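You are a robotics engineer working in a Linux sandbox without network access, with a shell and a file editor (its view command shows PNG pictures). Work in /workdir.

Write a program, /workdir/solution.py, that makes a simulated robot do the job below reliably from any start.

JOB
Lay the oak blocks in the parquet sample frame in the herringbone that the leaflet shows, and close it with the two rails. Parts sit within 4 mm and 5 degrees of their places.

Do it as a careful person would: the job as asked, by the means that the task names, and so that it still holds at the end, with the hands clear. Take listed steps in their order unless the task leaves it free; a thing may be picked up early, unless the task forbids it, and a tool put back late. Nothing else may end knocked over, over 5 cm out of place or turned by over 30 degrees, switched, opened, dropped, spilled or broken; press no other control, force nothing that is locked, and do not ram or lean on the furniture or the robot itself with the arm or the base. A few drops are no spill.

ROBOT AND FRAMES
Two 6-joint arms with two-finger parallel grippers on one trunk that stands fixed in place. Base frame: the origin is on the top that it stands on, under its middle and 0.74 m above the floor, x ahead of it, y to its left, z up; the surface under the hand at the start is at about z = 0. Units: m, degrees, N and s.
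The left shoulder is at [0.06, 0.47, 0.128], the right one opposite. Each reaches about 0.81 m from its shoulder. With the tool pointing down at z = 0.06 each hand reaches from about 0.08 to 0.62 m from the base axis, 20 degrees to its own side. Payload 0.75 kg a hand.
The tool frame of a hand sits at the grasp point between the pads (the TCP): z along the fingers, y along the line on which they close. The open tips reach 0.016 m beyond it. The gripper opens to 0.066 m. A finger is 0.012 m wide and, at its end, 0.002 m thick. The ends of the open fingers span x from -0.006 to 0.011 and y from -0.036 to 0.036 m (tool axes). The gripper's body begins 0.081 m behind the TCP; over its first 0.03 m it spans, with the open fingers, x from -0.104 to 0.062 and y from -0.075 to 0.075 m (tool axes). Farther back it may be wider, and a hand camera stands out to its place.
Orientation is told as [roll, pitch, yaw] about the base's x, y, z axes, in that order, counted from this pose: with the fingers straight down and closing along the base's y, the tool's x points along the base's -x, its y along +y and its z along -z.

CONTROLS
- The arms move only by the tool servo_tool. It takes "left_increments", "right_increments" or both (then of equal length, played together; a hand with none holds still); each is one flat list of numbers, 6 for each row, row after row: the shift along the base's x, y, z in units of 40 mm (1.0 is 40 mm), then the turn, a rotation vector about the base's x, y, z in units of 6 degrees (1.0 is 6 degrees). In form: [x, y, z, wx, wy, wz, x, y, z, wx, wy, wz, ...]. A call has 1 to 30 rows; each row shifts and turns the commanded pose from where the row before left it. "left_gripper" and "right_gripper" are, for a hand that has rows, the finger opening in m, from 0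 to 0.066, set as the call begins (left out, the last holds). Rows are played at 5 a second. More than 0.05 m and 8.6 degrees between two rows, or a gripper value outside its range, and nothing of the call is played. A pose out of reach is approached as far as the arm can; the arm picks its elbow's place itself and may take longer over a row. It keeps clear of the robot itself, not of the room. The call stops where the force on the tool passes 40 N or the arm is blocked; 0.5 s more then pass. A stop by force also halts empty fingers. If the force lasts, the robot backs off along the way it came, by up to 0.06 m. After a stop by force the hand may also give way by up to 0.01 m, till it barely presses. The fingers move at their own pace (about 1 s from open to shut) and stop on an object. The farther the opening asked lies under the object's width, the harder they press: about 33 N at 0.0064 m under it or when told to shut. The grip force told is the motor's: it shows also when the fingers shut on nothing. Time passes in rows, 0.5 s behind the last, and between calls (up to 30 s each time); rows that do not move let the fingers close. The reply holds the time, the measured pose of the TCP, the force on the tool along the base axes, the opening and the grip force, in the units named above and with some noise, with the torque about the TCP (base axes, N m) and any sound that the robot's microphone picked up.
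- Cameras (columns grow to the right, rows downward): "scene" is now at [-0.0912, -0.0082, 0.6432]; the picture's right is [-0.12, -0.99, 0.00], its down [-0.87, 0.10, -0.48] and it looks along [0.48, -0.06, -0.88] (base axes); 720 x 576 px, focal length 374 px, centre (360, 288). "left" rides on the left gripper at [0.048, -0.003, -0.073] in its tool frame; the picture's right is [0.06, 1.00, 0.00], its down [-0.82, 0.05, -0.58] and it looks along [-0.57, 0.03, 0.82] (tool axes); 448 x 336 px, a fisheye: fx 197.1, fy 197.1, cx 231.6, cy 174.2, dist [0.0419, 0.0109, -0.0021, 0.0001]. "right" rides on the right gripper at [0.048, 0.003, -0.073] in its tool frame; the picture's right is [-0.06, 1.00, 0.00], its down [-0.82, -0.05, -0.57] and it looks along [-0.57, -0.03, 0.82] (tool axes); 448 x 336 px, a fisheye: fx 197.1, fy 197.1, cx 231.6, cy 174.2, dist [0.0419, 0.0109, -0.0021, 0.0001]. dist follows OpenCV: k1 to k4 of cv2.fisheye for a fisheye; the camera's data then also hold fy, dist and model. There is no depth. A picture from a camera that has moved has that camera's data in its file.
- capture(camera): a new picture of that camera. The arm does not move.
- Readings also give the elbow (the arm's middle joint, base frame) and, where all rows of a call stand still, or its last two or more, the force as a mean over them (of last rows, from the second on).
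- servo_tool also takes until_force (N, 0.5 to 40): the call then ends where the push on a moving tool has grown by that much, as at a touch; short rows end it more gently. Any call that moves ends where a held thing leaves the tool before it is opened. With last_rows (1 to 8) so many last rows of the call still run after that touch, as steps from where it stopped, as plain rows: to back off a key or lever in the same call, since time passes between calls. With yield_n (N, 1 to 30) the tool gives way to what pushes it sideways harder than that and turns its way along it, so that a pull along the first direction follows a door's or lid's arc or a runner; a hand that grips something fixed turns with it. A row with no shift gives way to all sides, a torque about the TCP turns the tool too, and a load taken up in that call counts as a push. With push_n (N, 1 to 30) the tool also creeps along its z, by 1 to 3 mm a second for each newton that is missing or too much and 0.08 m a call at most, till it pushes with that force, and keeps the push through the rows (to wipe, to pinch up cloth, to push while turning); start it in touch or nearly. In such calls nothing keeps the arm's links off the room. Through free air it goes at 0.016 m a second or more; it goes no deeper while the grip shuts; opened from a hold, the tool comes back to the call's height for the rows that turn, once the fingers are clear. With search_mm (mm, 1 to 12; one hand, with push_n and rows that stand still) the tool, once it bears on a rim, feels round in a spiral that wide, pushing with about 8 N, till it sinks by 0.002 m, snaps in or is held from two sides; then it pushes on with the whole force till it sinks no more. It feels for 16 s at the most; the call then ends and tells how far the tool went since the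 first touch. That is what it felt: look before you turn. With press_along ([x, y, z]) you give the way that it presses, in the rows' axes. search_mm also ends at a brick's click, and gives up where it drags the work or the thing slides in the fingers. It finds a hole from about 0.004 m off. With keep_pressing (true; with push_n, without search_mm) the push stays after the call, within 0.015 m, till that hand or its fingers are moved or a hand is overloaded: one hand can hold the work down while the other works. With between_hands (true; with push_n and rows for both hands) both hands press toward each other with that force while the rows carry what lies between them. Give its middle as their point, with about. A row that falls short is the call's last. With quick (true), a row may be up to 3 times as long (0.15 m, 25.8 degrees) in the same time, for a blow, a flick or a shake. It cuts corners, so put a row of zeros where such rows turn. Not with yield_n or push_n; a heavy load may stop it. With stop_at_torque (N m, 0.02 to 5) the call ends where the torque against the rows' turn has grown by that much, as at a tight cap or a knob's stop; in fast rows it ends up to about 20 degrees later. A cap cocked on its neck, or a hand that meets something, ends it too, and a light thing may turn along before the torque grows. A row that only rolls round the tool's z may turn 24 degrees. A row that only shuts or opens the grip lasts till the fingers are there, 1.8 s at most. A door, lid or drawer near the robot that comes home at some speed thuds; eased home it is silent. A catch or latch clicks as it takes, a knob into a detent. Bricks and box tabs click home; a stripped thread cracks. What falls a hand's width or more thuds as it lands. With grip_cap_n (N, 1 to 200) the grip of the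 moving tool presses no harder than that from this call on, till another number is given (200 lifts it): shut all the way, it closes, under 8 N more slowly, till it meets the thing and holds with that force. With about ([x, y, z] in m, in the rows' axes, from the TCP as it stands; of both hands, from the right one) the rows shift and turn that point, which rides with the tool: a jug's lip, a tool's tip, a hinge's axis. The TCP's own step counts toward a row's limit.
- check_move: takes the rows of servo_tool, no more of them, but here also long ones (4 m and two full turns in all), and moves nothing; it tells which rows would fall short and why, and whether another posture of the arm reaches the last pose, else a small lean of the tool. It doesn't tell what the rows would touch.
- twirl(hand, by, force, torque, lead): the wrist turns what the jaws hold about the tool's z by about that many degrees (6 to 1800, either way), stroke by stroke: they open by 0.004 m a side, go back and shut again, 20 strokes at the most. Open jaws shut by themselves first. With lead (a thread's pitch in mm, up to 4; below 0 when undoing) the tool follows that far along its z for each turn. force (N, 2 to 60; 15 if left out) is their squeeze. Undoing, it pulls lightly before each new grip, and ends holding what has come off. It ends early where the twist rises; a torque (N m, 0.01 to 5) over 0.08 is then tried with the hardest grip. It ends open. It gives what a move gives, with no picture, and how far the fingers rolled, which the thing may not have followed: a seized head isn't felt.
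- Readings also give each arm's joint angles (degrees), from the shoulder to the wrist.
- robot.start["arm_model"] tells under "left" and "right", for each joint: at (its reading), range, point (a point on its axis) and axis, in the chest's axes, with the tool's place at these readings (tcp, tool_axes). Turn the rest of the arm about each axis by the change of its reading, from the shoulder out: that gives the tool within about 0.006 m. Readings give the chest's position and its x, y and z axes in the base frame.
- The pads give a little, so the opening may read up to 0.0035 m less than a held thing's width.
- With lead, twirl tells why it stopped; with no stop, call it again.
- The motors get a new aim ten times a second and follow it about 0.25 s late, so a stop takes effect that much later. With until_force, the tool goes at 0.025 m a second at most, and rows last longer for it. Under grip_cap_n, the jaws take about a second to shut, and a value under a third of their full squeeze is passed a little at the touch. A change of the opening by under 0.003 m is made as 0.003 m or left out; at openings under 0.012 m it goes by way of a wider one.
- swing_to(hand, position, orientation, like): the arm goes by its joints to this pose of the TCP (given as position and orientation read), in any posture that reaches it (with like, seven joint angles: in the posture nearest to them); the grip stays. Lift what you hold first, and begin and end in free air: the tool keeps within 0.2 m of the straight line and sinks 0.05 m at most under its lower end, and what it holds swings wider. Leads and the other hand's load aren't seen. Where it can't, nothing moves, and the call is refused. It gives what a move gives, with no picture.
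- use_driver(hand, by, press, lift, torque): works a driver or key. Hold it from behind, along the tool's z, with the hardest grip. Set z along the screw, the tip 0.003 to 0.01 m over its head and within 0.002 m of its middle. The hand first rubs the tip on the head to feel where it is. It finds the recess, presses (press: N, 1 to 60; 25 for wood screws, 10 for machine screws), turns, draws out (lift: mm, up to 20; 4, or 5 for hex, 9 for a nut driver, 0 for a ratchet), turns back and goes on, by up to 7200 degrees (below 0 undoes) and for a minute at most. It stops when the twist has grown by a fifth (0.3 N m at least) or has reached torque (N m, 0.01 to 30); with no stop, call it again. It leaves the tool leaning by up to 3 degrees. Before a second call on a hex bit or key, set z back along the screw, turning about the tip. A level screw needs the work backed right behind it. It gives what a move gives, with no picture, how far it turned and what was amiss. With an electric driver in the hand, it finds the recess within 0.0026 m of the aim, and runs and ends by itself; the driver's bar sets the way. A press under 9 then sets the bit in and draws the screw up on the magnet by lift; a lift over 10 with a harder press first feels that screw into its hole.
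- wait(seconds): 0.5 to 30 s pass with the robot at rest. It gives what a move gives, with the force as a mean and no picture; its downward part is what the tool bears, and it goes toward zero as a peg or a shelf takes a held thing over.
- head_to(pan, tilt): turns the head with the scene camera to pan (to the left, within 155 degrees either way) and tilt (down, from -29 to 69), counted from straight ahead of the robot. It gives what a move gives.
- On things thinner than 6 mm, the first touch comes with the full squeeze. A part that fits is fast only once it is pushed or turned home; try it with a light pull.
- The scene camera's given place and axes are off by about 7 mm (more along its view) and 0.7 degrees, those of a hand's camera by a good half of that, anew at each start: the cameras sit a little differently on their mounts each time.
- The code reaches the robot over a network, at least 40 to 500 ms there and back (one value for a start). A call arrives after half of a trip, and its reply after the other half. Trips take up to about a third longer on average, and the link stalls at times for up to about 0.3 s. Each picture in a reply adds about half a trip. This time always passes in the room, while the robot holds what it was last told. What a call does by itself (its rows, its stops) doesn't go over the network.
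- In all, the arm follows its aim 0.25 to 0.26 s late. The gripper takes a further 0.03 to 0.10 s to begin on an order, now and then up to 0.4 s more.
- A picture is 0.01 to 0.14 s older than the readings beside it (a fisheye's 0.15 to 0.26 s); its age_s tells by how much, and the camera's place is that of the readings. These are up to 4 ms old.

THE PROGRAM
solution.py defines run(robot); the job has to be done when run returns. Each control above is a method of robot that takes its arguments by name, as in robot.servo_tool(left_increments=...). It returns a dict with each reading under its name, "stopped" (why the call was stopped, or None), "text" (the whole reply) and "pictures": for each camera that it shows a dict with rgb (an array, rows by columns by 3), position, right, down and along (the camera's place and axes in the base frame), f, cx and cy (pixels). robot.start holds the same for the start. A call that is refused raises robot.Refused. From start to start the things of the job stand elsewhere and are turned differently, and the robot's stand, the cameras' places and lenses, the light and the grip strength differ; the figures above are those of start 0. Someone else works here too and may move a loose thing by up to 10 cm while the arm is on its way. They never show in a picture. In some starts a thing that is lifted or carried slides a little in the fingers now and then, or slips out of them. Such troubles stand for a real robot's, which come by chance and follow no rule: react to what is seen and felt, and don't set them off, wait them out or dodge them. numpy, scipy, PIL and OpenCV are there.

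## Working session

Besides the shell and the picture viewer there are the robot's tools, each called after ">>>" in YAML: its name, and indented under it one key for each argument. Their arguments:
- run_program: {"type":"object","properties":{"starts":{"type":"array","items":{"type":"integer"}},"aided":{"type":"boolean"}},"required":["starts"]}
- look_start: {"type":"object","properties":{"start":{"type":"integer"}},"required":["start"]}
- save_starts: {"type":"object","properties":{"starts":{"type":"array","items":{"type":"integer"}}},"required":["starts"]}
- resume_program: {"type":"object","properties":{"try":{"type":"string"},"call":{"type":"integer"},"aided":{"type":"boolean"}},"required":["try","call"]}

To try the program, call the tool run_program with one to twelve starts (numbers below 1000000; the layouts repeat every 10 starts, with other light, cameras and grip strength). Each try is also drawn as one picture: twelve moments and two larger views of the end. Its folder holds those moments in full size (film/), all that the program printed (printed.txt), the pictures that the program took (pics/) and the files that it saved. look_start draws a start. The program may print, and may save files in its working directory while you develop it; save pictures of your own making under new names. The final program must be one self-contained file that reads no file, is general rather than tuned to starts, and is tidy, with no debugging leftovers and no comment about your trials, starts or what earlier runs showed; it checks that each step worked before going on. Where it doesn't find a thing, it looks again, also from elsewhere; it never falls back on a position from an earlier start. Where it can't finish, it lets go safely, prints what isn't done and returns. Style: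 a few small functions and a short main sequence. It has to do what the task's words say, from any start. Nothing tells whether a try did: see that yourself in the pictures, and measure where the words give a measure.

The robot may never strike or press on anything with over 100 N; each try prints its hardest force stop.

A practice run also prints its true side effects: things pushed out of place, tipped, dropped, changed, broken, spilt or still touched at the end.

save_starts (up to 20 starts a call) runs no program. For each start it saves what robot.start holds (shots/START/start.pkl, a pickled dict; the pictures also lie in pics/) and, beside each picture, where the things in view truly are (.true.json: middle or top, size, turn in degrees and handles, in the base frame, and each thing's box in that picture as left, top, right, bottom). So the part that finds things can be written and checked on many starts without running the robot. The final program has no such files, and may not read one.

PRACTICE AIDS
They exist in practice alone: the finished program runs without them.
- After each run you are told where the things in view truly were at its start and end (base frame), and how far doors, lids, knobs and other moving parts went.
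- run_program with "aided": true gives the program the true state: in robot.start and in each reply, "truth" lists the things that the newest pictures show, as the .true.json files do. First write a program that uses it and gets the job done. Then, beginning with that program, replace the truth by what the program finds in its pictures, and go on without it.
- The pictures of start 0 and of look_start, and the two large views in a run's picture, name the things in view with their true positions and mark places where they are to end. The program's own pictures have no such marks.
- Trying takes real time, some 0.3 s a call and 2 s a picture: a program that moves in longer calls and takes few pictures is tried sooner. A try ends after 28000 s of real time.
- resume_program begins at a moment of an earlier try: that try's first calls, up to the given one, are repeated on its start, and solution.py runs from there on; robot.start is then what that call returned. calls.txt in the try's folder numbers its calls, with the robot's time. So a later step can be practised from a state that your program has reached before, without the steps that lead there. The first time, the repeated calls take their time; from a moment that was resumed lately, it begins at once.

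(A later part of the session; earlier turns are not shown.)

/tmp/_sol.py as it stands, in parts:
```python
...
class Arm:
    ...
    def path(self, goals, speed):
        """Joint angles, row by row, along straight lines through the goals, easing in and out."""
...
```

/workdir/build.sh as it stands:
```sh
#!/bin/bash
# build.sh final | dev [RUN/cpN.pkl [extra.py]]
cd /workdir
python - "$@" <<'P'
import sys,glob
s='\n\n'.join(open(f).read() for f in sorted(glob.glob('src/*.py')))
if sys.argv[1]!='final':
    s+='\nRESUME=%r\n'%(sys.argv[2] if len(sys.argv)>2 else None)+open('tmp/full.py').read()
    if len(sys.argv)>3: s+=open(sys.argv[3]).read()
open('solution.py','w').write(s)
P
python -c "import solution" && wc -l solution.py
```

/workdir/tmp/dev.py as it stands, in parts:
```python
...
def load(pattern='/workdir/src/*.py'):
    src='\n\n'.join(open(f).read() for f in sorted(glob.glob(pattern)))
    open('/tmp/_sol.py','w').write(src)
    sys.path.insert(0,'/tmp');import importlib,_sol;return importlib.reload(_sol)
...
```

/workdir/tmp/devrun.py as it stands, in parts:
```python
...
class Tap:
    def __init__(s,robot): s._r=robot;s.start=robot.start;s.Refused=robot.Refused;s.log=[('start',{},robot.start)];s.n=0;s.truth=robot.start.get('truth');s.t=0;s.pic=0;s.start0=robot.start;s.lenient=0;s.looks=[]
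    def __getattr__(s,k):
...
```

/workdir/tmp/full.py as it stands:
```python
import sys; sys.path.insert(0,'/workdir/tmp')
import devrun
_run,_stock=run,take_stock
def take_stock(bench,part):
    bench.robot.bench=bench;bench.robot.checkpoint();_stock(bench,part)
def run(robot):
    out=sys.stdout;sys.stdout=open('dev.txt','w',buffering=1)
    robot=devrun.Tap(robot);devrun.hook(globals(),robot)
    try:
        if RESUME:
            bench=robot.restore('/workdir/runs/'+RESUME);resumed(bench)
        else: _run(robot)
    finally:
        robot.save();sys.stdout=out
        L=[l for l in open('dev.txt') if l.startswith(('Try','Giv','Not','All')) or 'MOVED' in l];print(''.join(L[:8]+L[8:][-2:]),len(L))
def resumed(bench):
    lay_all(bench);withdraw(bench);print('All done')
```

>>> run_program:
  starts: [10,11,12,15,16,17]
  aided: true

```text
start 10: the program crashed; ended at 105 s after 54 calls; force stops 0; side effects: parquet block6 is still touched; picture: runs/023_start10/film.png
truly, at the start (base frame, m): long light oak block middle [0.223, 0.201, 0.01], turned 2.0 degrees; long light oak block middle [0.167, -0.347, 0.01], turned -17.0 degrees; long light oak block middle [0.274, 0.268, 0.01], turned -1.0 degrees; square light oak block middle [0.422, 0.28, 0.01], turned 20.0 degrees; square dark oak block middle [0.469, -0.521, 0.01], turned 5.0 degrees; long light oak block middle [0.259, -0.445, 0.01], turned -13.0 degrees; long dark oak block middle [0.181, 0.346, 0.01], turned 19.0 degrees; short dark oak block middle [0.375, 0.205, 0.01], turned -5.0 degrees; short dark oak block middle [0.41, -0.45, 0.01], turned -12.0 degrees; long dark oak block middle [0.255, -0.538, 0.01], turned -16.0 degrees; square dark oak block middle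 [0.302, 0.39, 0.01], turned -14.0 degrees; long dark oak block middle [0.426, -0.375, 0.01], turned 1.0 degrees; short frame rail middle [0.293, 0.145, 0.01], turned -2.0 degrees; long frame rail middle [0.417, -0.322, 0.01], turned -1.0 degrees; parquet leaflet middle [0.587, 0.013, 0.133], turned -97.0 degrees
truly, at the end (base frame, m): long light oak block middle [0.223, 0.201, 0.01], turned 2.0 degrees; long light oak block middle [0.167, -0.347, 0.01], turned -17.0 degrees; long light oak block middle [0.274, 0.268, 0.01], turned -1.0 degrees; square light oak block middle [0.422, 0.28, 0.01], turned 20.0 degrees; square dark oak block middle [0.469, -0.521, 0.01], turned 5.0 degrees; long light oak block middle [0.259, -0.445, 0.01], turned -13.0 degrees; long dark oak block middle [0.18, 0.347, 0.034], turned 20.0 degrees; short dark oak block middle [0.375, 0.205, 0.01], turned -5.0 degrees; short dark oak block middle [0.41, -0.45, 0.01], turned -12.0 degrees; long dark oak block middle [0.255, -0.538, 0.01], turned -16.0 degrees; square dark oak block middle [0.302, 0.39, 0.01], turned -14.0 degrees; long dark oak block middle [0.426, -0.375, 0.01], turned 1.0 degrees; short frame rail middle [0.293, 0.145, 0.01], turned -2.0 degrees; long frame rail middle [0.417, -0.322, 0.01], turned -1.0 degrees
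 0
Traceback (most recent call last):
  File "solution.py", line 1510, in run
    else: _run(robot)
          ~~~~^^^^^^^
  File "solution.py", line 1489, in run
    lay_all(bench)
    ~~~~~~~^^^^^^^
  File "solution.py", line 1471, in lay_all
    (lay_rail if kind in RAILS else lay_block)(bench, part, bench.in_frame(kind))
    ~~~~~~~~~~~~~~~~~~~~~~~~~~~~~~~~~~~~~~~~~~^^^^^^^^^^^^^^^^^^^^^^^^^^^^^^^^^^^
  File "solution.py", line 1328, in lay_block
    arm = bring(bench, part, place, SHALLOW if hemmed_in else DEEP)
  File "solution.py", line 1190, in bring
    pick(bench, arm, part, depth if direct else DEEP)
    ~~~~^^^^^^^^^^^^^^^^^^^^^^^^^^^^^^^^^^^^^^^^^^^^^
  File "solution.py", line 1114, in pick
    arm.move(raised(hold, 25 * MM), speed=0.08)
    ~~~~~~~~^^^^^^^^^^^^^^^^^^^^^^^^^^^^^^^^^^^
  File "solution.py", line 804, in move
    if not self.send(commands, opening) and not touching:
           ~~~~~~~~~^^^^^^^^^^^^^^^^^^^
  File "solution.py", line 769, in send
    reply = self.robot.servo_tool(**{f"{self.name}_increments": np.ravel(rows[k:k + 30]).tolist()}, **options)
  File "/workdir/tmp/devrun.py", line 15, in g
    if len(same)==len(now) and min(np.linalg.norm(np.subtract(u['centre'],t['centre'])) for u in same)>.02 and abs(s.n-getattr(s,'shut',-9))>1 and t['centre'][2]<.03 and not any(0.012<r[a+'_grip_width']<.045 for a in('left','right')): print('   #',s.n,'MOVED',t['name'],t['centre'],t['yaw'],'t',s.t)
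                                                                                                                   ~~~^~~~~~~~~~~~~~~~~~~~~
TypeError: unsupported operand type(s) for -: 'int' and 'function'

start 11: the program crashed; ended at 107 s after 51 calls; force stops 0; side effects: parquet block6 is still touched; picture: runs/023_start11/film.png
truly, at the start (base frame, m): long light oak block middle [0.251, 0.305, 0.01], turned -8.0 degrees; long light oak block middle [0.263, -0.289, 0.01], turned 3.0 degrees; long light oak block middle [0.265, 0.37, 0.01], turned 0.0 degrees; square light oak block middle [0.406, 0.357, 0.01], turned 6.0 degrees; square dark oak block middle [0.415, -0.42, 0.01], turned -13.0 degrees; long light oak block middle [0.231, -0.35, 0.01], turned 1.0 degrees; long dark oak block middle [0.259, 0.465, 0.01], turned -21.0 degrees; short dark oak block middle [0.41, 0.277, 0.01], turned -37.0 degrees; short dark oak block middle [0.384, -0.351, 0.01], turned 0.0 degrees; long dark oak block middle [0.261, -0.465, 0.01], turned 28.0 degrees; square dark oak block middle [0.379, 0.478, 0.01], turned 34.0 degrees; long dark oak block middle [0.43, -0.283, 0.01], turned -1.0 degrees; short frame rail middle [0.238, 0.222, 0.01], turned 3.0 degrees; long frame rail middle [0.32, -0.211, 0.01], turned 6.0 degrees; parquet leaflet middle [0.596, 0.061, 0.133], turned -96.0 degrees
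truly, at the end (base frame, m): long light oak block middle [0.251, 0.305, 0.01], turned -8.0 degrees; long light oak block middle [0.263, -0.289, 0.01], turned 3.0 degrees; long light oak block middle [0.265, 0.37, 0.01], turned 0.0 degrees; square light oak block middle [0.406, 0.357, 0.01], turned 6.0 degrees; square dark oak block middle [0.415, -0.42, 0.01], turned -13.0 degrees; long light oak block middle [0.231, -0.35, 0.01], turned 1.0 degrees; long dark oak block middle [0.259, 0.465, 0.035], turned -21.0 degrees; short dark oak block middle [0.41, 0.277, 0.01], turned -37.0 degrees; short dark oak block middle [0.384, -0.351, 0.01], turned 0.0 degrees; long dark oak block middle [0.261, -0.465, 0.01], turned 28.0 degrees; square dark oak block middle [0.379, 0.478, 0.01], turned 34.0 degrees; long dark oak block middle [0.43, -0.283, 0.01], turned -1.0 degrees; short frame rail middle [0.238, 0.222, 0.01], turned 3.0 degrees; long frame rail middle [0.32, -0.211, 0.01], turned 6.0 degrees
 0
Traceback (most recent call last):
  File "solution.py", line 1510, in run
    else: _run(robot)
          ~~~~^^^^^^^
  File "solution.py", line 1489, in run
    lay_all(bench)
    ~~~~~~~^^^^^^^
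  File "solution.py", line 1471, in lay_all
    (lay_rail if kind in RAILS else lay_block)(bench, part, bench.in_frame(kind))
    ~~~~~~~~~~~~~~~~~~~~~~~~~~~~~~~~~~~~~~~~~~^^^^^^^^^^^^^^^^^^^^^^^^^^^^^^^^^^^
  File "solution.py", line 1328, in lay_block
    arm = bring(bench, part, place, SHALLOW if hemmed_in else DEEP)
  File "solution.py", line 1190, in bring
    pick(bench, arm, part, depth if direct else DEEP)
    ~~~~^^^^^^^^^^^^^^^^^^^^^^^^^^^^^^^^^^^^^^^^^^^^^
  File "solution.py", line 1114, in pick
    arm.move(raised(hold, 25 * MM), speed=0.08)
    ~~~~~~~~^^^^^^^^^^^^^^^^^^^^^^^^^^^^^^^^^^^
  File "solution.py", line 804, in move
    if not self.send(commands, opening) and not touching:
           ~~~~~~~~~^^^^^^^^^^^^^^^^^^^
  File "solution.py", line 769, in send
    reply = self.robot.servo_tool(**{f"{self.name}_increments": np.ravel(rows[k:k + 30]).tolist()}, **options)
  File "/workdir/tmp/devrun.py", line 15, in g
    if len(same)==len(now) and min(np.linalg.norm(np.subtract(u['centre'],t['centre'])) for u in same)>.02 and abs(s.n-getattr(s,'shut',-9))>1 and t['centre'][2]<.03 and not any(0.012<r[a+'_grip_width']<.045 for a in('left','right')): print('   #',s.n,'MOVED',t['name'],t['centre'],t['yaw'],'t',s.t)
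                                                                                                                   ~~~^~~~~~~~~~~~~~~~~~~~~
TypeError: unsupported operand type(s) for -: 'int' and 'function'

start 12: the program crashed; ended at 104 s after 52 calls; force stops 0; side effects: parquet block6 is still touched; picture: runs/023_start12/film.png
truly, at the start (base frame, m): long light oak block middle [0.215, 0.294, 0.01], turned 11.0 degrees; long light oak block middle [0.212, -0.251, 0.01], turned 23.0 degrees; long light oak block middle [0.211, 0.386, 0.01], turned 1.0 degrees; square light oak block middle [0.388, 0.372, 0.01], turned -30.0 degrees; square dark oak block middle [0.434, -0.453, 0.01], turned -7.0 degrees; long light oak block middle [0.24, -0.34, 0.01], turned -4.0 degrees; long dark oak block middle [0.245, 0.477, 0.01], turned -22.0 degrees; short dark oak block middle [0.375, 0.296, 0.01], turned 8.0 degrees; short dark oak block middle [0.428, -0.361, 0.01], turned -6.0 degrees; long dark oak block middle [0.244, -0.456, 0.01], turned -23.0 degrees; square dark oak block middle [0.511, 0.393, 0.01], turned 11.0 degrees; long dark oak block middle [0.457, -0.285, 0.01], turned 4.0 degrees; short frame rail middle [0.335, 0.232, 0.01], turned 1.0 degrees; long frame rail middle [0.452, -0.189, 0.01], turned 11.0 degrees
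truly, at the end (base frame, m): long light oak block middle [0.215, 0.294, 0.01], turned 11.0 degrees; long light oak block middle [0.212, -0.251, 0.01], turned 23.0 degrees; long light oak block middle [0.211, 0.386, 0.01], turned 1.0 degrees; square light oak block middle [0.388, 0.372, 0.01], turned -30.0 degrees; square dark oak block middle [0.434, -0.453, 0.01], turned -7.0 degrees; long light oak block middle [0.24, -0.34, 0.01], turned -4.0 degrees; long dark oak block middle [0.244, 0.478, 0.033], turned -22.0 degrees; short dark oak block middle [0.375, 0.296, 0.01], turned 8.0 degrees; short dark oak block middle [0.428, -0.361, 0.01], turned -6.0 degrees; long dark oak block middle [0.244, -0.456, 0.01], turned -23.0 degrees; square dark oak block middle [0.511, 0.393, 0.01], turned 11.0 degrees; long dark oak block middle [0.457, -0.285, 0.01], turned 4.0 degrees; short frame rail middle [0.335, 0.232, 0.01], turned 1.0 degrees; long frame rail middle [0.452, -0.189, 0.01], turned 11.0 degrees
 0
Traceback (most recent call last):
  File "solution.py", line 1510, in run
    else: _run(robot)
          ~~~~^^^^^^^
  File "solution.py", line 1489, in run
    lay_all(bench)
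    ~~~~~~~^^^^^^^
  File "solution.py", line 1471, in lay_all
    (lay_rail if kind in RAILS else lay_block)(bench, part, bench.in_frame(kind))
    ~~~~~~~~~~~~~~~~~~~~~~~~~~~~~~~~~~~~~~~~~~^^^^^^^^^^^^^^^^^^^^^^^^^^^^^^^^^^^
  File "solution.py", line 1328, in lay_block
    arm = bring(bench, part, place, SHALLOW if hemmed_in else DEEP)
  File "solution.py", line 1190, in bring
    pick(bench, arm, part, depth if direct else DEEP)
    ~~~~^^^^^^^^^^^^^^^^^^^^^^^^^^^^^^^^^^^^^^^^^^^^^
  File "solution.py", line 1114, in pick
    arm.move(raised(hold, 25 * MM), speed=0.08)
    ~~~~~~~~^^^^^^^^^^^^^^^^^^^^^^^^^^^^^^^^^^^
  File "solution.py", line 804, in move
    if not self.send(commands, opening) and not touching:
           ~~~~~~~~~^^^^^^^^^^^^^^^^^^^
  File "solution.py", line 769, in send
    reply = self.robot.servo_tool(**{f"{self.name}_increments": np.ravel(rows[k:k + 30]).tolist()}, **options)
  File "/workdir/tmp/devrun.py", line 15, in g
    if len(same)==len(now) and min(np.linalg.norm(np.subtract(u['centre'],t['centre'])) for u in same)>.02 and abs(s.n-getattr(s,'shut',-9))>1 and t['centre'][2]<.03 and not any(0.012<r[a+'_grip_width']<.045 for a in('left','right')): print('   #',s.n,'MOVED',t['name'],t['centre'],t['yaw'],'t',s.t)
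                                                                                                                   ~~~^~~~~~~~~~~~~~~~~~~~~
TypeError: unsupported operand type(s) for -: 'int' and 'function'

start 15: the program crashed; ended at 100 s after 50 calls; force stops 0; side effects: parquet block6 is still touched; picture: runs/023_start15/film.png
truly, at the start (base frame, m): long light oak block middle [0.237, 0.302, 0.01], turned -8.0 degrees; long light oak block middle [0.23, -0.276, 0.01], turned 6.0 degrees; long light oak block middle [0.247, 0.372, 0.01], turned -1.0 degrees; square light oak block middle [0.517, 0.353, 0.01], turned -8.0 degrees; square dark oak block middle [0.513, -0.428, 0.01], turned 4.0 degrees; long light oak block middle [0.27, -0.351, 0.01], turned -2.0 degrees; long dark oak block middle [0.247, 0.444, 0.01], turned 7.0 degrees; short dark oak block middle [0.423, 0.304, 0.01], turned 4.0 degrees; short dark oak block middle [0.413, -0.363, 0.01], turned 0.0 degrees; long dark oak block middle [0.267, -0.444, 0.01], turned -6.0 degrees; square dark oak block middle [0.492, 0.463, 0.01], turned 6.0 degrees; long dark oak block middle [0.48, -0.281, 0.01], turned -9.0 degrees; short frame rail middle [0.332, 0.225, 0.01], turned -9.0 degrees; long frame rail middle [0.338, -0.218, 0.01], turned -1.0 degrees
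truly, at the end (base frame, m): long light oak block middle [0.237, 0.302, 0.01], turned -8.0 degrees; long light oak block middle [0.23, -0.276, 0.01], turned 6.0 degrees; long light oak block middle [0.247, 0.372, 0.01], turned -1.0 degrees; square light oak block middle [0.517, 0.353, 0.01], turned -8.0 degrees; square dark oak block middle [0.513, -0.428, 0.01], turned 4.0 degrees; long light oak block middle [0.27, -0.351, 0.01], turned -2.0 degrees; long dark oak block middle [0.246, 0.444, 0.034], turned 8.0 degrees; short dark oak block middle [0.423, 0.304, 0.01], turned 4.0 degrees; short dark oak block middle [0.413, -0.363, 0.01], turned 0.0 degrees; long dark oak block middle [0.267, -0.444, 0.01], turned -6.0 degrees; square dark oak block middle [0.492, 0.463, 0.01], turned 6.0 degrees; long dark oak block middle [0.48, -0.281, 0.01], turned -9.0 degrees; short frame rail middle [0.332, 0.225, 0.01], turned -9.0 degrees; long frame rail middle [0.338, -0.218, 0.01], turned -1.0 degrees
 0
Traceback (most recent call last):
  File "solution.py", line 1510, in run
    else: _run(robot)
          ~~~~^^^^^^^
  File "solution.py", line 1489, in run
    lay_all(bench)
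    ~~~~~~~^^^^^^^
  File "solution.py", line 1471, in lay_all
    (lay_rail if kind in RAILS else lay_block)(bench, part, bench.in_frame(kind))
    ~~~~~~~~~~~~~~~~~~~~~~~~~~~~~~~~~~~~~~~~~~^^^^^^^^^^^^^^^^^^^^^^^^^^^^^^^^^^^
  File "solution.py", line 1328, in lay_block
    arm = bring(bench, part, place, SHALLOW if hemmed_in else DEEP)
  File "solution.py", line 1190, in bring
    pick(bench, arm, part, depth if direct else DEEP)
    ~~~~^^^^^^^^^^^^^^^^^^^^^^^^^^^^^^^^^^^^^^^^^^^^^
  File "solution.py", line 1114, in pick
    arm.move(raised(hold, 25 * MM), speed=0.08)
    ~~~~~~~~^^^^^^^^^^^^^^^^^^^^^^^^^^^^^^^^^^^
  File "solution.py", line 804, in move
    if not self.send(commands, opening) and not touching:
           ~~~~~~~~~^^^^^^^^^^^^^^^^^^^
  File "solution.py", line 769, in send
    reply = self.robot.servo_tool(**{f"{self.name}_increments": np.ravel(rows[k:k + 30]).tolist()}, **options)
  File "/workdir/tmp/devrun.py", line 15, in g
    if len(same)==len(now) and min(np.linalg.norm(np.subtract(u['centre'],t['centre'])) for u in same)>.02 and abs(s.n-getattr(s,'shut',-9))>1 and t['centre'][2]<.03 and not any(0.012<r[a+'_grip_width']<.045 for a in('left','right')): print('   #',s.n,'MOVED',t['name'],t['centre'],t['yaw'],'t',s.t)
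                                                                                                                   ~~~^~~~~~~~~~~~~~~~~~~~~
TypeError: unsupported operand type(s) for -: 'int' and 'function'

start 16: the program crashed; ended at 91 s after 47 calls; force stops 0; side effects: none; picture: runs/023_start16/film.png
truly, at the start (base frame, m): long light oak block middle [0.197, 0.294, 0.01], turned -10.0 degrees; long light oak block middle [0.16, -0.253, 0.01], turned -30.0 degrees; long light oak block middle [0.271, 0.375, 0.01], turned 0.0 degrees; square light oak block middle [0.31, 0.294, 0.01], turned 18.0 degrees; square dark oak block middle [0.378, -0.444, 0.01], turned -12.0 degrees; long light oak block middle [0.234, -0.354, 0.01], turned 3.0 degrees; long dark oak block middle [0.262, 0.44, 0.01], turned 6.0 degrees; short dark oak block middle [0.397, 0.286, 0.01], turned -7.0 degrees; short dark oak block middle [0.479, -0.374, 0.01], turned -26.0 degrees; long dark oak block middle [0.261, -0.457, 0.01], turned 26.0 degrees; square dark oak block middle [0.383, 0.361, 0.01], turned -27.0 degrees; long dark oak block middle [0.461, -0.281, 0.01], turned 10.0 degrees; short frame rail middle [0.268, 0.217, 0.01], turned -3.0 degrees; long frame rail middle [0.402, -0.221, 0.01], turned 1.0 degrees
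truly, at the end (base frame, m): long light oak block middle [0.197, 0.294, 0.01], turned -10.0 degrees; long light oak block middle [0.16, -0.253, 0.01], turned -30.0 degrees; long light oak block middle [0.271, 0.375, 0.01], turned 0.0 degrees; square light oak block middle [0.31, 0.294, 0.01], turned 18.0 degrees; square dark oak block middle [0.378, -0.444, 0.01], turned -12.0 degrees; long light oak block middle [0.234, -0.354, 0.01], turned 3.0 degrees; long dark oak block middle [0.344, 0.481, 0.01], turned 7.0 degrees; short dark oak block middle [0.397, 0.286, 0.01], turned -7.0 degrees; short dark oak block middle [0.479, -0.374, 0.01], turned -26.0 degrees; long dark oak block middle [0.261, -0.457, 0.01], turned 26.0 degrees; square dark oak block middle [0.383, 0.361, 0.01], turned -27.0 degrees; long dark oak block middle [0.461, -0.281, 0.01], turned 10.0 degrees; short frame rail middle [0.268, 0.217, 0.01], turned -3.0 degrees; long frame rail middle [0.402, -0.221, 0.01], turned 1.0 degrees
 0
Traceback (most recent call last):
  File "solution.py", line 1510, in run
    else: _run(robot)
          ~~~~^^^^^^^
  File "solution.py", line 1489, in run
    lay_all(bench)
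    ~~~~~~~^^^^^^^
  File "solution.py", line 1471, in lay_all
    (lay_rail if kind in RAILS else lay_block)(bench, part, bench.in_frame(kind))
    ~~~~~~~~~~~~~~~~~~~~~~~~~~~~~~~~~~~~~~~~~~^^^^^^^^^^^^^^^^^^^^^^^^^^^^^^^^^^^
  File "solution.py", line 1328, in lay_block
    arm = bring(bench, part, place, SHALLOW if hemmed_in else DEEP)
  File "solution.py", line 1190, in bring
    pick(bench, arm, part, depth if direct else DEEP)
    ~~~~^^^^^^^^^^^^^^^^^^^^^^^^^^^^^^^^^^^^^^^^^^^^^
  File "solution.py", line 1102, in pick
    hold, opening = approach(bench, arm, part, depth)
                    ~~~~~~~~^^^^^^^^^^^^^^^^^^^^^^^^^
  File "solution.py", line 1092, in approach
    bench.travel(arm, drawn_back(grip[0], depth + 30 * MM), OPEN)
    ~~~~~~~~~~~~^^^^^^^^^^^^^^^^^^^^^^^^^^^^^^^^^^^^^^^^^^^^^^^^^
  File "solution.py", line 923, in travel
    arm.move(start, *stops, end, opening=opening)
    ~~~~~~~~^^^^^^^^^^^^^^^^^^^^^^^^^^^^^^^^^^^^^
  File "solution.py", line 804, in move
    if not self.send(commands, opening) and not touching:
           ~~~~~~~~~^^^^^^^^^^^^^^^^^^^
  File "solution.py", line 769, in send
    reply = self.robot.servo_tool(**{f"{self.name}_increments": np.ravel(rows[k:k + 30]).tolist()}, **options)
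  File "/workdir/tmp/devrun.py", line 15, in g
    if len(same)==len(now) and min(np.linalg.norm(np.subtract(u['centre'],t['centre'])) for u in same)>.02 and abs(s.n-getattr(s,'shut',-9))>1 and t['centre'][2]<.03 and not any(0.012<r[a+'_grip_width']<.045 for a in('left','right')): print('   #',s.n,'MOVED',t['name'],t['centre'],t['yaw'],'t',s.t)
                                                                                                                   ~~~^~~~~~~~~~~~~~~~~~~~~
TypeError: unsupported operand type(s) for -: 'int' and 'function'

start 17: the program crashed; ended at 107 s after 54 calls; force stops 0; side effects: parquet block6 is still touched; picture: runs/023_start17/film.png
truly, at the start (base frame, m): long light oak block middle [0.283, 0.304, 0.01], turned 4.0 degrees; long light oak block middle [0.182, -0.283, 0.01], turned -9.0 degrees; long light oak block middle [0.282, 0.376, 0.01], turned -6.0 degrees; square light oak block middle [0.399, 0.373, 0.01], turned 26.0 degrees; square dark oak block middle [0.462, -0.443, 0.01], turned 5.0 degrees; long light oak block middle [0.241, -0.359, 0.01], turned 7.0 degrees; long dark oak block middle [0.256, 0.463, 0.01], turned 15.0 degrees; short dark oak block middle [0.407, 0.302, 0.01], turned 5.0 degrees; short dark oak block middle [0.419, -0.355, 0.01], turned 5.0 degrees; long dark oak block middle [0.268, -0.45, 0.01], turned -20.0 degrees; square dark oak block middle [0.498, 0.449, 0.01], turned -23.0 degrees; long dark oak block middle [0.497, -0.284, 0.01], turned -6.0 degrees; short frame rail middle [0.292, 0.229, 0.01], turned 2.0 degrees; long frame rail middle [0.367, -0.206, 0.01], turned 1.0 degrees
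truly, at the end (base frame, m): long light oak block middle [0.283, 0.304, 0.01], turned 4.0 degrees; long light oak block middle [0.182, -0.283, 0.01], turned -9.0 degrees; long light oak block middle [0.282, 0.376, 0.01], turned -6.0 degrees; square light oak block middle [0.399, 0.373, 0.01], turned 26.0 degrees; square dark oak block middle [0.462, -0.443, 0.01], turned 5.0 degrees; long light oak block middle [0.241, -0.359, 0.01], turned 7.0 degrees; long dark oak block middle [0.256, 0.464, 0.035], turned 15.0 degrees; short dark oak block middle [0.407, 0.302, 0.01], turned 5.0 degrees; short dark oak block middle [0.419, -0.355, 0.01], turned 5.0 degrees; long dark oak block middle [0.268, -0.45, 0.01], turned -20.0 degrees; square dark oak block middle [0.498, 0.449, 0.01], turned -23.0 degrees; long dark oak block middle [0.497, -0.284, 0.01], turned -6.0 degrees; short frame rail middle [0.292, 0.229, 0.01], turned 2.0 degrees; long frame rail middle [0.367, -0.206, 0.01], turned 1.0 degrees
 0
Traceback (most recent call last):
  File "solution.py", line 1510, in run
    else: _run(robot)
          ~~~~^^^^^^^
  File "solution.py", line 1489, in run
    lay_all(bench)
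    ~~~~~~~^^^^^^^
  File "solution.py", line 1471, in lay_all
    (lay_rail if kind in RAILS else lay_block)(bench, part, bench.in_frame(kind))
    ~~~~~~~~~~~~~~~~~~~~~~~~~~~~~~~~~~~~~~~~~~^^^^^^^^^^^^^^^^^^^^^^^^^^^^^^^^^^^
  File "solution.py", line 1328, in lay_block
    arm = bring(bench, part, place, SHALLOW if hemmed_in else DEEP)
  File "solution.py", line 1190, in bring
    pick(bench, arm, part, depth if direct else DEEP)
    ~~~~^^^^^^^^^^^^^^^^^^^^^^^^^^^^^^^^^^^^^^^^^^^^^
  File "solution.py", line 1114, in pick
    arm.move(raised(hold, 25 * MM), speed=0.08)
    ~~~~~~~~^^^^^^^^^^^^^^^^^^^^^^^^^^^^^^^^^^^
  File "solution.py", line 804, in move
    if not self.send(commands, opening) and not touching:
           ~~~~~~~~~^^^^^^^^^^^^^^^^^^^
  File "solution.py", line 769, in send
    reply = self.robot.servo_tool(**{f"{self.name}_increments": np.ravel(rows[k:k + 30]).tolist()}, **options)
  File "/workdir/tmp/devrun.py", line 15, in g
    if len(same)==len(now) and min(np.linalg.norm(np.subtract(u['centre'],t['centre'])) for u in same)>.02 and abs(s.n-getattr(s,'shut',-9))>1 and t['centre'][2]<.03 and not any(0.012<r[a+'_grip_width']<.045 for a in('left','right')): print('   #',s.n,'MOVED',t['name'],t['centre'],t['yaw'],'t',s.t)
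                                                                                                                   ~~~^~~~~~~~~~~~~~~~~~~~~
TypeError: unsupported operand type(s) for -: 'int' and 'function'
```

```bash
cd /workdir && python - <<'P'
f='/workdir/tmp/devrun.py';s=open(f).read()
s=s.replace("getattr(s,'shut',-9)","s.shut").replace("s.lenient=0;","s.lenient=0;s.shut=-9;")
open(f,'w').write(s)
P
cat > tmp/replay_tap.py <<'P'
# smoke test of the Tap on a logged run
import sys,pickle;sys.path.insert(0,'/workdir/tmp')
import devrun
L=pickle.load(open('/workdir/runs/021_start13/log.pkl','rb'))
class R:
    start=L[0][2];Refused=Exception;i=0
    def __getattr__(s,k):
        def f(**kw): s.i+=1;return L[s.i][2]
        return f
t=devrun.Tap(R())
for k,kw,r in L[1:]: getattr(t,k)(**kw)
print('ok')
P
python tmp/replay_tap.py; rm -rf runs/023_start1[0125-7]/pics; ./build.sh dev
```

```text
ok
1515 solution.py
```

>>> run_program:
  starts: [10,11,12,15,16,17]
  aided: true

```text
start 10: the program ran to its end; ended at 1332 s after 748 calls; force stops 0; side effects: none; picture: runs/024_start10/film.png
truly, at the start (base frame, m): long light oak block middle [0.223, 0.201, 0.01], turned 2.0 degrees; long light oak block middle [0.167, -0.347, 0.01], turned -17.0 degrees; long light oak block middle [0.274, 0.268, 0.01], turned -1.0 degrees; square light oak block middle [0.422, 0.28, 0.01], turned 20.0 degrees; square dark oak block middle [0.469, -0.521, 0.01], turned 5.0 degrees; long light oak block middle [0.259, -0.445, 0.01], turned -13.0 degrees; long dark oak block middle [0.181, 0.346, 0.01], turned 19.0 degrees; short dark oak block middle [0.375, 0.205, 0.01], turned -5.0 degrees; short dark oak block middle [0.41, -0.45, 0.01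], turned -12.0 degrees; long dark oak block middle [0.255, -0.538, 0.01], turned -16.0 degrees; square dark oak block middle [0.302, 0.39, 0.01], turned -14.0 degrees; long dark oak block middle [0.426, -0.375, 0.01], turned 1.0 degrees; short frame rail middle [0.293, 0.145, 0.01], turned -2.0 degrees; long frame rail middle [0.417, -0.322, 0.01], turned -1.0 degrees; parquet leaflet middle [0.587, 0.013, 0.133], turned -97.0 degrees
truly, at the end (base frame, m): long light oak block middle [0.3, -0.047, 0.022], turned 90.0 degrees; long light oak block middle [0.342, -0.089, 0.022], turned 90.0 degrees; long light oak block middle [0.258, -0.006, 0.022], turned 90.0 degrees; square light oak block middle [0.258, -0.214, 0.022], turned -180.0 degrees; square dark oak block middle [0.259, -0.09, 0.022], turned 0.0 degrees; long light oak block middle [0.384, -0.13, 0.022], turned 90.0 degrees; long dark oak block middle [0.341, 0.037, 0.022], turned 0.0 degrees; short dark oak block middle [0.362, -0.005, 0.022], turned 0.0 degrees; short dark oak block middle [0.279, -0.131, 0.022], turned -180.0 degrees; long dark oak block middle [0.341, -0.214, 0.022], turned 0.0 degrees; square dark oak block middle [0.384, -0.047, 0.022], turned -90.0 degrees; long dark oak block middle [0.3, -0.173, 0.022], turned 0.0 degrees; short frame rail middle [0.32, -0.248, 0.022], turned -180.0 degrees; long frame rail middle [0.224, -0.101, 0.022], turned -90.0 degrees
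All blocks and both rails are in place.
 1

start 11: the program ran to its end; ended at 1385 s after 709 calls; force stops 0; side effects: none; picture: runs/024_start11/film.png
truly, at the start (base frame, m): long light oak block middle [0.251, 0.305, 0.01], turned -8.0 degrees; long light oak block middle [0.263, -0.289, 0.01], turned 3.0 degrees; long light oak block middle [0.265, 0.37, 0.01], turned 0.0 degrees; square light oak block middle [0.406, 0.357, 0.01], turned 6.0 degrees; square dark oak block middle [0.415, -0.42, 0.01], turned -13.0 degrees; long light oak block middle [0.231, -0.35, 0.01], turned 1.0 degrees; long dark oak block middle [0.259, 0.465, 0.01], turned -21.0 degrees; short dark oak block middle [0.41, 0.277, 0.01], turned -37.0 degrees; short dark oak block middle [0.384, -0.351, 0.01], turned 0.0 degrees; long dark oak block middle [0.261, -0.465, 0.01], turned 28.0 degrees; square dark oak block middle [0.379, 0.478, 0.01], turned 34.0 degrees; long dark oak block middle [0.43, -0.283, 0.01], turned -1.0 degrees; short frame rail middle [0.238, 0.222, 0.01], turned 3.0 degrees; long frame rail middle [0.32, -0.211, 0.01], turned 6.0 degrees; parquet leaflet middle [0.596, 0.061, 0.133], turned -96.0 degrees
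truly, at the end (base frame, m): long light oak block middle [0.3, 0.053, 0.022], turned 90.0 degrees; long light oak block middle [0.342, 0.011, 0.022], turned 90.0 degrees; long light oak block middle [0.258, 0.094, 0.022], turned 90.0 degrees; square light oak block middle [0.258, -0.115, 0.022], turned -180.0 degrees; square dark oak block middle [0.259, 0.01, 0.022], turned -90.0 degrees; long light oak block middle [0.384, -0.03, 0.022], turned 90.0 degrees; long dark oak block middle [0.341, 0.137, 0.022], turned 0.0 degrees; short dark oak block middle [0.363, 0.095, 0.022], turned 0.0 degrees; short dark oak block middle [0.279, -0.031, 0.022], turned 0.0 degrees; long dark oak block middle [0.341, -0.114, 0.022], turned 0.0 degrees; square dark oak block middle [0.384, 0.053, 0.022], turned 0.0 degrees; long dark oak block middle [0.3, -0.073, 0.022], turned -180.0 degrees; short frame rail middle [0.32, -0.148, 0.022], turned -180.0 degrees; long frame rail middle [0.224, -0.001, 0.022], turned 90.0 degrees
   # 89 MOVED short dark oak block [0.439, 0.267, 0.01] -37.0 t 180.8
Trying again: the left camera does not show the short dark block.
All blocks and both rails are in place.
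 3

start 12: the program ran to its end; ended at 1457 s after 760 calls; force stops 0; side effects: none; picture: runs/024_start12/film.png
truly, at the start (base frame, m): long light oak block middle [0.215, 0.294, 0.01], turned 11.0 degrees; long light oak block middle [0.212, -0.251, 0.01], turned 23.0 degrees; long light oak block middle [0.211, 0.386, 0.01], turned 1.0 degrees; square light oak block middle [0.388, 0.372, 0.01], turned -30.0 degrees; square dark oak block middle [0.434, -0.453, 0.01], turned -7.0 degrees; long light oak block middle [0.24, -0.34, 0.01], turned -4.0 degrees; long dark oak block middle [0.245, 0.477, 0.01], turned -22.0 degrees; short dark oak block middle [0.375, 0.296, 0.01], turned 8.0 degrees; short dark oak block middle [0.428, -0.361, 0.01], turned -6.0 degrees; long dark oak block middle [0.244, -0.456, 0.01], turned -23.0 degrees; square dark oak block middle [0.511, 0.393, 0.01], turned 11.0 degrees; long dark oak block middle [0.457, -0.285, 0.01], turned 4.0 degrees; short frame rail middle [0.335, 0.232, 0.01], turned 1.0 degrees; long frame rail middle [0.452, -0.189, 0.01], turned 11.0 degrees
truly, at the end (base frame, m): long light oak block middle [0.3, 0.053, 0.022], turned 90.0 degrees; long light oak block middle [0.342, 0.011, 0.022], turned 90.0 degrees; long light oak block middle [0.258, 0.095, 0.022], turned 90.0 degrees; square light oak block middle [0.258, -0.114, 0.022], turned 90.0 degrees; square dark oak block middle [0.258, 0.011, 0.022], turned 180.0 degrees; long light oak block middle [0.384, -0.03, 0.022], turned 90.0 degrees; long dark oak block middle [0.341, 0.137, 0.022], turned 0.0 degrees; short dark oak block middle [0.363, 0.095, 0.022], turned 0.0 degrees; short dark oak block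 middle [0.279, -0.031, 0.022], turned 180.0 degrees; long dark oak block middle [0.341, -0.114, 0.022], turned 0.0 degrees; square dark oak block middle [0.383, 0.053, 0.022], turned -90.0 degrees; long dark oak block middle [0.3, -0.072, 0.022], turned 180.0 degrees; short frame rail middle [0.32, -0.149, 0.022], turned -180.0 degrees; long frame rail middle [0.225, -0.001, 0.022], turned -90.0 degrees
Trying again: the long light block slipped out of the left hand.
All blocks and both rails are in place.
 2

start 15: the program ran to its end; ended at 1448 s after 763 calls; force stops 0; side effects: none; picture: runs/024_start15/film.png
truly, at the start (base frame, m): long light oak block middle [0.237, 0.302, 0.01], turned -8.0 degrees; long light oak block middle [0.23, -0.276, 0.01], turned 6.0 degrees; long light oak block middle [0.247, 0.372, 0.01], turned -1.0 degrees; square light oak block middle [0.517, 0.353, 0.01], turned -8.0 degrees; square dark oak block middle [0.513, -0.428, 0.01], turned 4.0 degrees; long light oak block middle [0.27, -0.351, 0.01], turned -2.0 degrees; long dark oak block middle [0.247, 0.444, 0.01], turned 7.0 degrees; short dark oak block middle [0.423, 0.304, 0.01], turned 4.0 degrees; short dark oak block middle [0.413, -0.363, 0.01], turned 0.0 degrees; long dark oak block middle [0.267, -0.444, 0.01], turned -6.0 degrees; square dark oak block middle [0.492, 0.463, 0.01], turned 6.0 degrees; long dark oak block middle [0.48, -0.281, 0.01], turned -9.0 degrees; short frame rail middle [0.332, 0.225, 0.01], turned -9.0 degrees; long frame rail middle [0.338, -0.218, 0.01], turned -1.0 degrees
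truly, at the end (base frame, m): long light oak block middle [0.3, 0.053, 0.022], turned 90.0 degrees; long light oak block middle [0.342, 0.011, 0.022], turned 90.0 degrees; long light oak block middle [0.258, 0.094, 0.022], turned 90.0 degrees; square light oak block middle [0.258, -0.114, 0.022], turned 90.0 degrees; square dark oak block middle [0.259, 0.011, 0.022], turned 0.0 degrees; long light oak block middle [0.384, -0.03, 0.022], turned 90.0 degrees; long dark oak block middle [0.341, 0.137, 0.022], turned 0.0 degrees; short dark oak block middle [0.363, 0.095, 0.022], turned -180.0 degrees; short dark oak block middle [0.279, -0.031, 0.022], turned 0.0 degrees; long dark oak block middle [0.341, -0.114, 0.022], turned 0.0 degrees; square dark oak block middle [0.384, 0.053, 0.022], turned 0.0 degrees; long dark oak block middle [0.3, -0.073, 0.022], turned -180.0 degrees; short frame rail middle [0.32, -0.149, 0.022], turned -180.0 degrees; long frame rail middle [0.225, -0.001, 0.022], turned 90.0 degrees
Trying again: there is no room to grip the short dark block.
Trying again: the square light block did not go down to the board.
All blocks and both rails are in place.
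 3

start 16: the program ran to its end; ended at 1271 s after 699 calls; force stops 0; side effects: none; picture: runs/024_start16/film.png
truly, at the start (base frame, m): long light oak block middle [0.197, 0.294, 0.01], turned -10.0 degrees; long light oak block middle [0.16, -0.253, 0.01], turned -30.0 degrees; long light oak block middle [0.271, 0.375, 0.01], turned 0.0 degrees; square light oak block middle [0.31, 0.294, 0.01], turned 18.0 degrees; square dark oak block middle [0.378, -0.444, 0.01], turned -12.0 degrees; long light oak block middle [0.234, -0.354, 0.01], turned 3.0 degrees; long dark oak block middle [0.262, 0.44, 0.01], turned 6.0 degrees; short dark oak block middle [0.397, 0.286, 0.01], turned -7.0 degrees; short dark oak block middle [0.479, -0.374, 0.01], turned -26.0 degrees; long dark oak block middle [0.261, -0.457, 0.01], turned 26.0 degrees; square dark oak block middle [0.383, 0.361, 0.01], turned -27.0 degrees; long dark oak block middle [0.461, -0.281, 0.01], turned 10.0 degrees; short frame rail middle [0.268, 0.217, 0.01], turned -3.0 degrees; long frame rail middle [0.402, -0.221, 0.01], turned 1.0 degrees
truly, at the end (base frame, m): long light oak block middle [0.3, 0.053, 0.022], turned 90.0 degrees; long light oak block middle [0.342, 0.011, 0.022], turned -90.0 degrees; long light oak block middle [0.258, 0.094, 0.022], turned 90.0 degrees; square light oak block middle [0.258, -0.115, 0.022], turned 90.0 degrees; square dark oak block middle [0.258, 0.01, 0.022], turned 0.0 degrees; long light oak block middle [0.384, -0.03, 0.022], turned 90.0 degrees; long dark oak block middle [0.341, 0.136, 0.022], turned 0.0 degrees; short dark oak block middle [0.362, 0.095, 0.022], turned -180.0 degrees; short dark oak block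 middle [0.279, -0.031, 0.022], turned -180.0 degrees; long dark oak block middle [0.341, -0.114, 0.022], turned 0.0 degrees; square dark oak block middle [0.383, 0.053, 0.022], turned -180.0 degrees; long dark oak block middle [0.3, -0.073, 0.022], turned 0.0 degrees; short frame rail middle [0.32, -0.149, 0.022], turned -180.0 degrees; long frame rail middle [0.225, -0.001, 0.022], turned -90.0 degrees
All blocks and both rails are in place.
 1

start 17: the program ran to its end; ended at 1321 s after 674 calls; force stops 0; side effects: none; picture: runs/024_start17/film.png
truly, at the start (base frame, m): long light oak block middle [0.283, 0.304, 0.01], turned 4.0 degrees; long light oak block middle [0.182, -0.283, 0.01], turned -9.0 degrees; long light oak block middle [0.282, 0.376, 0.01], turned -6.0 degrees; square light oak block middle [0.399, 0.373, 0.01], turned 26.0 degrees; square dark oak block middle [0.462, -0.443, 0.01], turned 5.0 degrees; long light oak block middle [0.241, -0.359, 0.01], turned 7.0 degrees; long dark oak block middle [0.256, 0.463, 0.01], turned 15.0 degrees; short dark oak block middle [0.407, 0.302, 0.01], turned 5.0 degrees; short dark oak block middle [0.419, -0.355, 0.01], turned 5.0 degrees; long dark oak block middle [0.268, -0.45, 0.01], turned -20.0 degrees; square dark oak block middle [0.498, 0.449, 0.01], turned -23.0 degrees; long dark oak block middle [0.497, -0.284, 0.01], turned -6.0 degrees; short frame rail middle [0.292, 0.229, 0.01], turned 2.0 degrees; long frame rail middle [0.367, -0.206, 0.01], turned 1.0 degrees
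truly, at the end (base frame, m): long light oak block middle [0.3, 0.053, 0.022], turned 90.0 degrees; long light oak block middle [0.342, 0.011, 0.022], turned 90.0 degrees; long light oak block middle [0.258, 0.094, 0.022], turned 90.0 degrees; square light oak block middle [0.258, -0.114, 0.022], turned -180.0 degrees; square dark oak block middle [0.259, 0.011, 0.022], turned 0.0 degrees; long light oak block middle [0.384, -0.03, 0.022], turned 90.0 degrees; long dark oak block middle [0.341, 0.137, 0.022], turned 0.0 degrees; short dark oak block middle [0.363, 0.095, 0.022], turned -180.0 degrees; short dark oak block middle [0.279, -0.031, 0.022], turned 0.0 degrees; long dark oak block middle [0.341, -0.114, 0.022], turned 0.0 degrees; square dark oak block middle [0.384, 0.053, 0.022], turned -90.0 degrees; long dark oak block middle [0.3, -0.072, 0.022], turned -180.0 degrees; short frame rail middle [0.32, -0.149, 0.022], turned -180.0 degrees; long frame rail middle [0.224, -0.001, 0.022], turned 90.0 degrees
All blocks and both rails are in place.
 1
```

```bash
cd /workdir; cp -r src /tmp/src_ok1; grep -B7 -A6 "^Trying" runs/024_start15/dev.txt | cut -c1-250; echo; grep -B4 -A8 "^Trying" runs/024_start12/dev.txt | cut -c1-250; grep -h "settle\|#" runs/024_*/dev.txt | cut -c1-150
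```

```text
373 look54 r  sup 0.96/568 corr [ 0.3 -0.   0.3  0.   0.  -0. ] square dark block 38/38+39/44 est-true [-0.5 -0.1  0.   0. ] TRUE-PLACE [-9.6 -5.5  0.   0. ] 0.2s
386 look55 r  sup 0.96/545 corr [ 0.1  0.  -0.1  0.  -0.   0. ] square dark block 38/38+44/45 est-true [-0.4 -0.1  0.   0.6] TRUE-PLACE [ 0.4 -0.5  0.   0. ] 0.2s
CHECKPOINT 386
392 look56 r  sup 0.98/296 corr [ 0.  -0.2 -0.2 -0.   0.1  0. ] short dark block 63/63+58/58 est-true [ 0.2 -1.5  0.   0.2] 0.2s
396 look57 r  sup 0.98/363 corr [-0.1 -0.4 -0.   0.  -0.1 -0.1] short dark block 65/65+31/31 est-true [ 1.3 -1.5  0.   0.5] 0.1s
400 look58 r  sup 0.97/290 corr [0.4 0.1 0.1 0.  0.  0. ] short dark block 64/64+59/59 est-true [ 0.  -1.7  0.   0.1] 0.1s
404 look59 r  sup 0.98/362 corr [-0.  -0.4  0.1  0.  -0.  -0. ] short dark block 65/65+31/31 est-true [ 1.4 -1.7  0.   0.5] 0.2s
Trying again: there is no room to grip the short dark block.
CHECKPOINT 404
411 look60 r  sup 0.96/344 corr [-0.   0.3  0.5 -0.   0.   0. ] short dark block 63/63+30/30 est-true [ 0.6 -2.2  0.   0.3] 0.2s
414 look61 r  sup 0.97/297 corr [0.4 0.  0.  0.  0.  0. ] short dark block 63/63+59/59 est-true [-0.  -2.   0.   0.3] 0.2s
420 look62 r  sup 0.91/90 corr [ 0.1 -0.2  0.3 -0.   0.  -0. ] load 56/58+88/88 [ 1.4  0.3 10.2  0.1 -0.6 -0. ] est-true [-0.5 -2.1 -0.3  0.2] 0.2s
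423 look63 r  sup 0.98/310 corr [ 0.1  0.3  0.3  0.1 -0.1  0. ] load 33/37+71/71 [ 1.6  0.4 10.7  0.1 -0.7 -0.1] est-true [-0.3 -0.2 -0.2  0.1] TRUE-PLACE [ 1.6 -1.8 36.   0. ] tilt 1 0.2s
431 look64 r  sup 0.96/636 corr [-0.1  0.   0.1  0.1  0.   0. ] short dark block 68/73+33/33 est-true [-0.3 -0.4  0.   0.2] TRUE-PLACE [ -5.4 -13.8   0.    0. ] 0.2s
--
542 look79 l  sup 0.97/187 corr [2.8 0.3 0.7 0.  0.1 0.1] load 14/15+80/85 [ 4.3 -0.8 12.2 -0.1 -0.5  0.9] est-true [-1.1 -0.6 -0.7  0.4] tilt 1 0.2s
553 look80 r  sup 0.97/307 corr [-0.3 -0.7  1.1 -0.   0.1  0. ] square light block 30/30+59/59 est-true [-0.7 -0.6  0.   0.6] 0.2s
559 look81 r  sup 0.99/160 corr [-0.  -0.1  0.8  0.1  0.1 -0. ] load 15/18+74/84 [ 2.6 -1.3 16.6 -0.1 -0.6 -0.5] est-true [-0.8 -0.5 -0.2 -0. ] 0.2s
562 look82 r  sup 0.97/249 corr [ 0.1 -0.2 -0.8 -0.1  0.  -0. ] load 6/9+55/66 [  5.8  -1.1  15.   -0.1 -12.5  -0.4] est-true [ 1.4  0.2  1.4 -0.2] TRUE-PLACE [ 0.4  1.6 37.   0. ] tilt 1 0.2s
569 look83 r  sup 0.94/250 corr [-0.1  0.1  0.2  0.1 -0.  -0. ] load 6/7+27/29 [  4.9  -1.   13.   -0.  -15.5  -0.5] est-true [ 1.1 -0.1  2.9  0.2] TRUE-PLACE [-9.6 -6.4 31.  -2. ] tilt 7 0.2s
574 look84 r  sup 0.86/275 corr [ 0.1  0.2  0.3  0.  -0.   0. ] load 13/15+10/13 [  5.3  -1.1  12.6   0.  -15.5  -0.6] est-true [ 0.5 -0.5  3.   1.4] TRUE-PLACE [ -6.6 -26.4  29.   -6. ] tilt 13 0.2s
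579 look85 r  sup 0.89/273 corr [ 0.1  0.1  0.3  0.1 -0.   0. ] load 8/10+11/14 [  5.7  -1.   12.    0.  -15.3  -0.4] est-true [ 1.6 -0.5  3.1  1.7] TRUE-PLACE [ -8.6 -25.4  29.   -6. ] tilt 15 0.2s
Trying again: the square light block did not go down to the board.
CHECKPOINT 584
588 look86 r  sup 0.97/209 corr [0.3 0.5 0.6 0.  0.  0. ] load 5/16+38/46 [  4.2  -0.9  13.2  -0.2 -14.2   0.2] est-true [-0.5 -1.6  2.1  0.8] tilt 16 0.2s
603 look87 l  sup 0.95/462 corr [-1.   0.2  0.2  0.1  0.  -0.1] square light block 21/31+30/30 est-true [-0.2  0.6  0.  -0.6] 0.5s
608 look88 r  sup 0.94/312 corr [-0.1 -0.2  0.2 -0.   0.  -0. ] square light block 31/31+59/59 est-true [-0.8  0.3  0.  -0.5] 0.2s
614 look89 r  sup 0.96/158 corr [-0.3  0.1  0.7 -0.   0.1  0. ] load 15/19+73/84 [ 2.3 -1.3 16.7 -0.1 -0.6 -0.4] est-true [-0.7  0.4  0.5 -0.1] 0.2s
617 look90 r  sup 0.96/254 corr [ 0.1 -0.3 -0.3  0.1 -0.  -0. ] load 8/10+36/66 [ 3.6 -0.9 16.9 -0.1 -0.8 -0.5] est-true [ 0.  -0.1 -0.3  0.3] TRUE-PLACE [ 0.4  1.6 38.   0. ] tilt 1 0.1s

294 look43 l  sup 0.90/101 corr [-0.2 -0.3  0.7 -0.  -0.   0.1] load 88/92+37/37 [  1.6  -0.1  14.1   0.  -21.8  -0.1] est-true [-0.6  0.5  0.5  0.2] tilt 12 0.2s
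302 look44 l  sup 0.97/248 corr [ 0.2 -0.4 -0.6 -0.  -0.1  0.1] long light block 97/97+29/29 est-true [ 0.1  1.   0.  -0.5] 0.2s
308 look45 l  sup 0.87/86 corr [-0.1 -0.2  0.7 -0.1  0.   0. ] load 88/92+34/42 [ 1.9  0.1 11.1  0.  -0.3 -0.2] est-true [-0.4  0.5 -0.4 -0.2] tilt 1 0.1s
   # 309 ['stopped in row 23 (left hand): the held thing left the tool; the commanded pose is now the measured one']
Trying again: the long light block slipped out of the left hand.
CHECKPOINT 309
327 look46 l  sup 0.90/559 corr [ 0.3 -0.  -0.   0.  -0.1 -0. ] long light block 103/103+31/31 est-true [ 0.4  0.4  0.2 -0.5] 0.5s
331 look47 l  sup 0.89/566 corr [ 0.  -0.  -0.1  0.1 -0.   0. ] long light block 96/96+29/29 est-true [ 0.4  0.4  0.2 -0.6] 0.1s
337 look48 l  sup 0.92/293 corr [ 0.2 -0.2  0.3  0.  -0.   0. ] load 61/70+7/10 [ 2.7  0.4 12.2  0.   0.2  0. ] est-true [ 0.3 -0.3  0.2  0.4] 0.1s
340 look49 l  sup 0.99/214 corr [-0.3 -0.1  0.2 -0.   0.   0. ] load 42/48+15/15 [ 2.5 -0.2 12.  -0.2 -0.1  0.2] est-true [ 0.5 -0.2 -0.3 -0.6] TRUE-PLACE [ 0.4  0.  38.   1. ] tilt 1 0.1s
348 look50 l  sup 0.96/534 corr [ 0.2  0.3  0.  -0.  -0.  -0. ] long light block 64/66+22/23 est-true [ 0.3  0.7  0.  -0.2] TRUE-PLACE [-12.6 -29.    0.    0. ] 0.1s
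361 look51 l  sup 0.98/457 corr [-0.2 -0.   0.3 -0.   0.  -0. ] long light block 40/42+23/25 est-true [-0.5  0.5  0.   0.2] TRUE-PLACE [-0.6 -1.   0.   0. ] 0.1s
369 look52 l  sup 1.00/449 corr [ 0.3 -0.2  0.1  0.   0.  -0. ] long light block 39/40+21/21 est-true [-0.   0.5  0.   0.5] TRUE-PLACE [-0.6 -2.   0.   0. ] 0.2s
   # 89 MOVED short dark oak block [0.439, 0.267, 0.01] -37.0 t 180.8
   # 309 ['stopped in row 23 (left hand): the held thing left the tool; the commanded pose is now the measured one']
```

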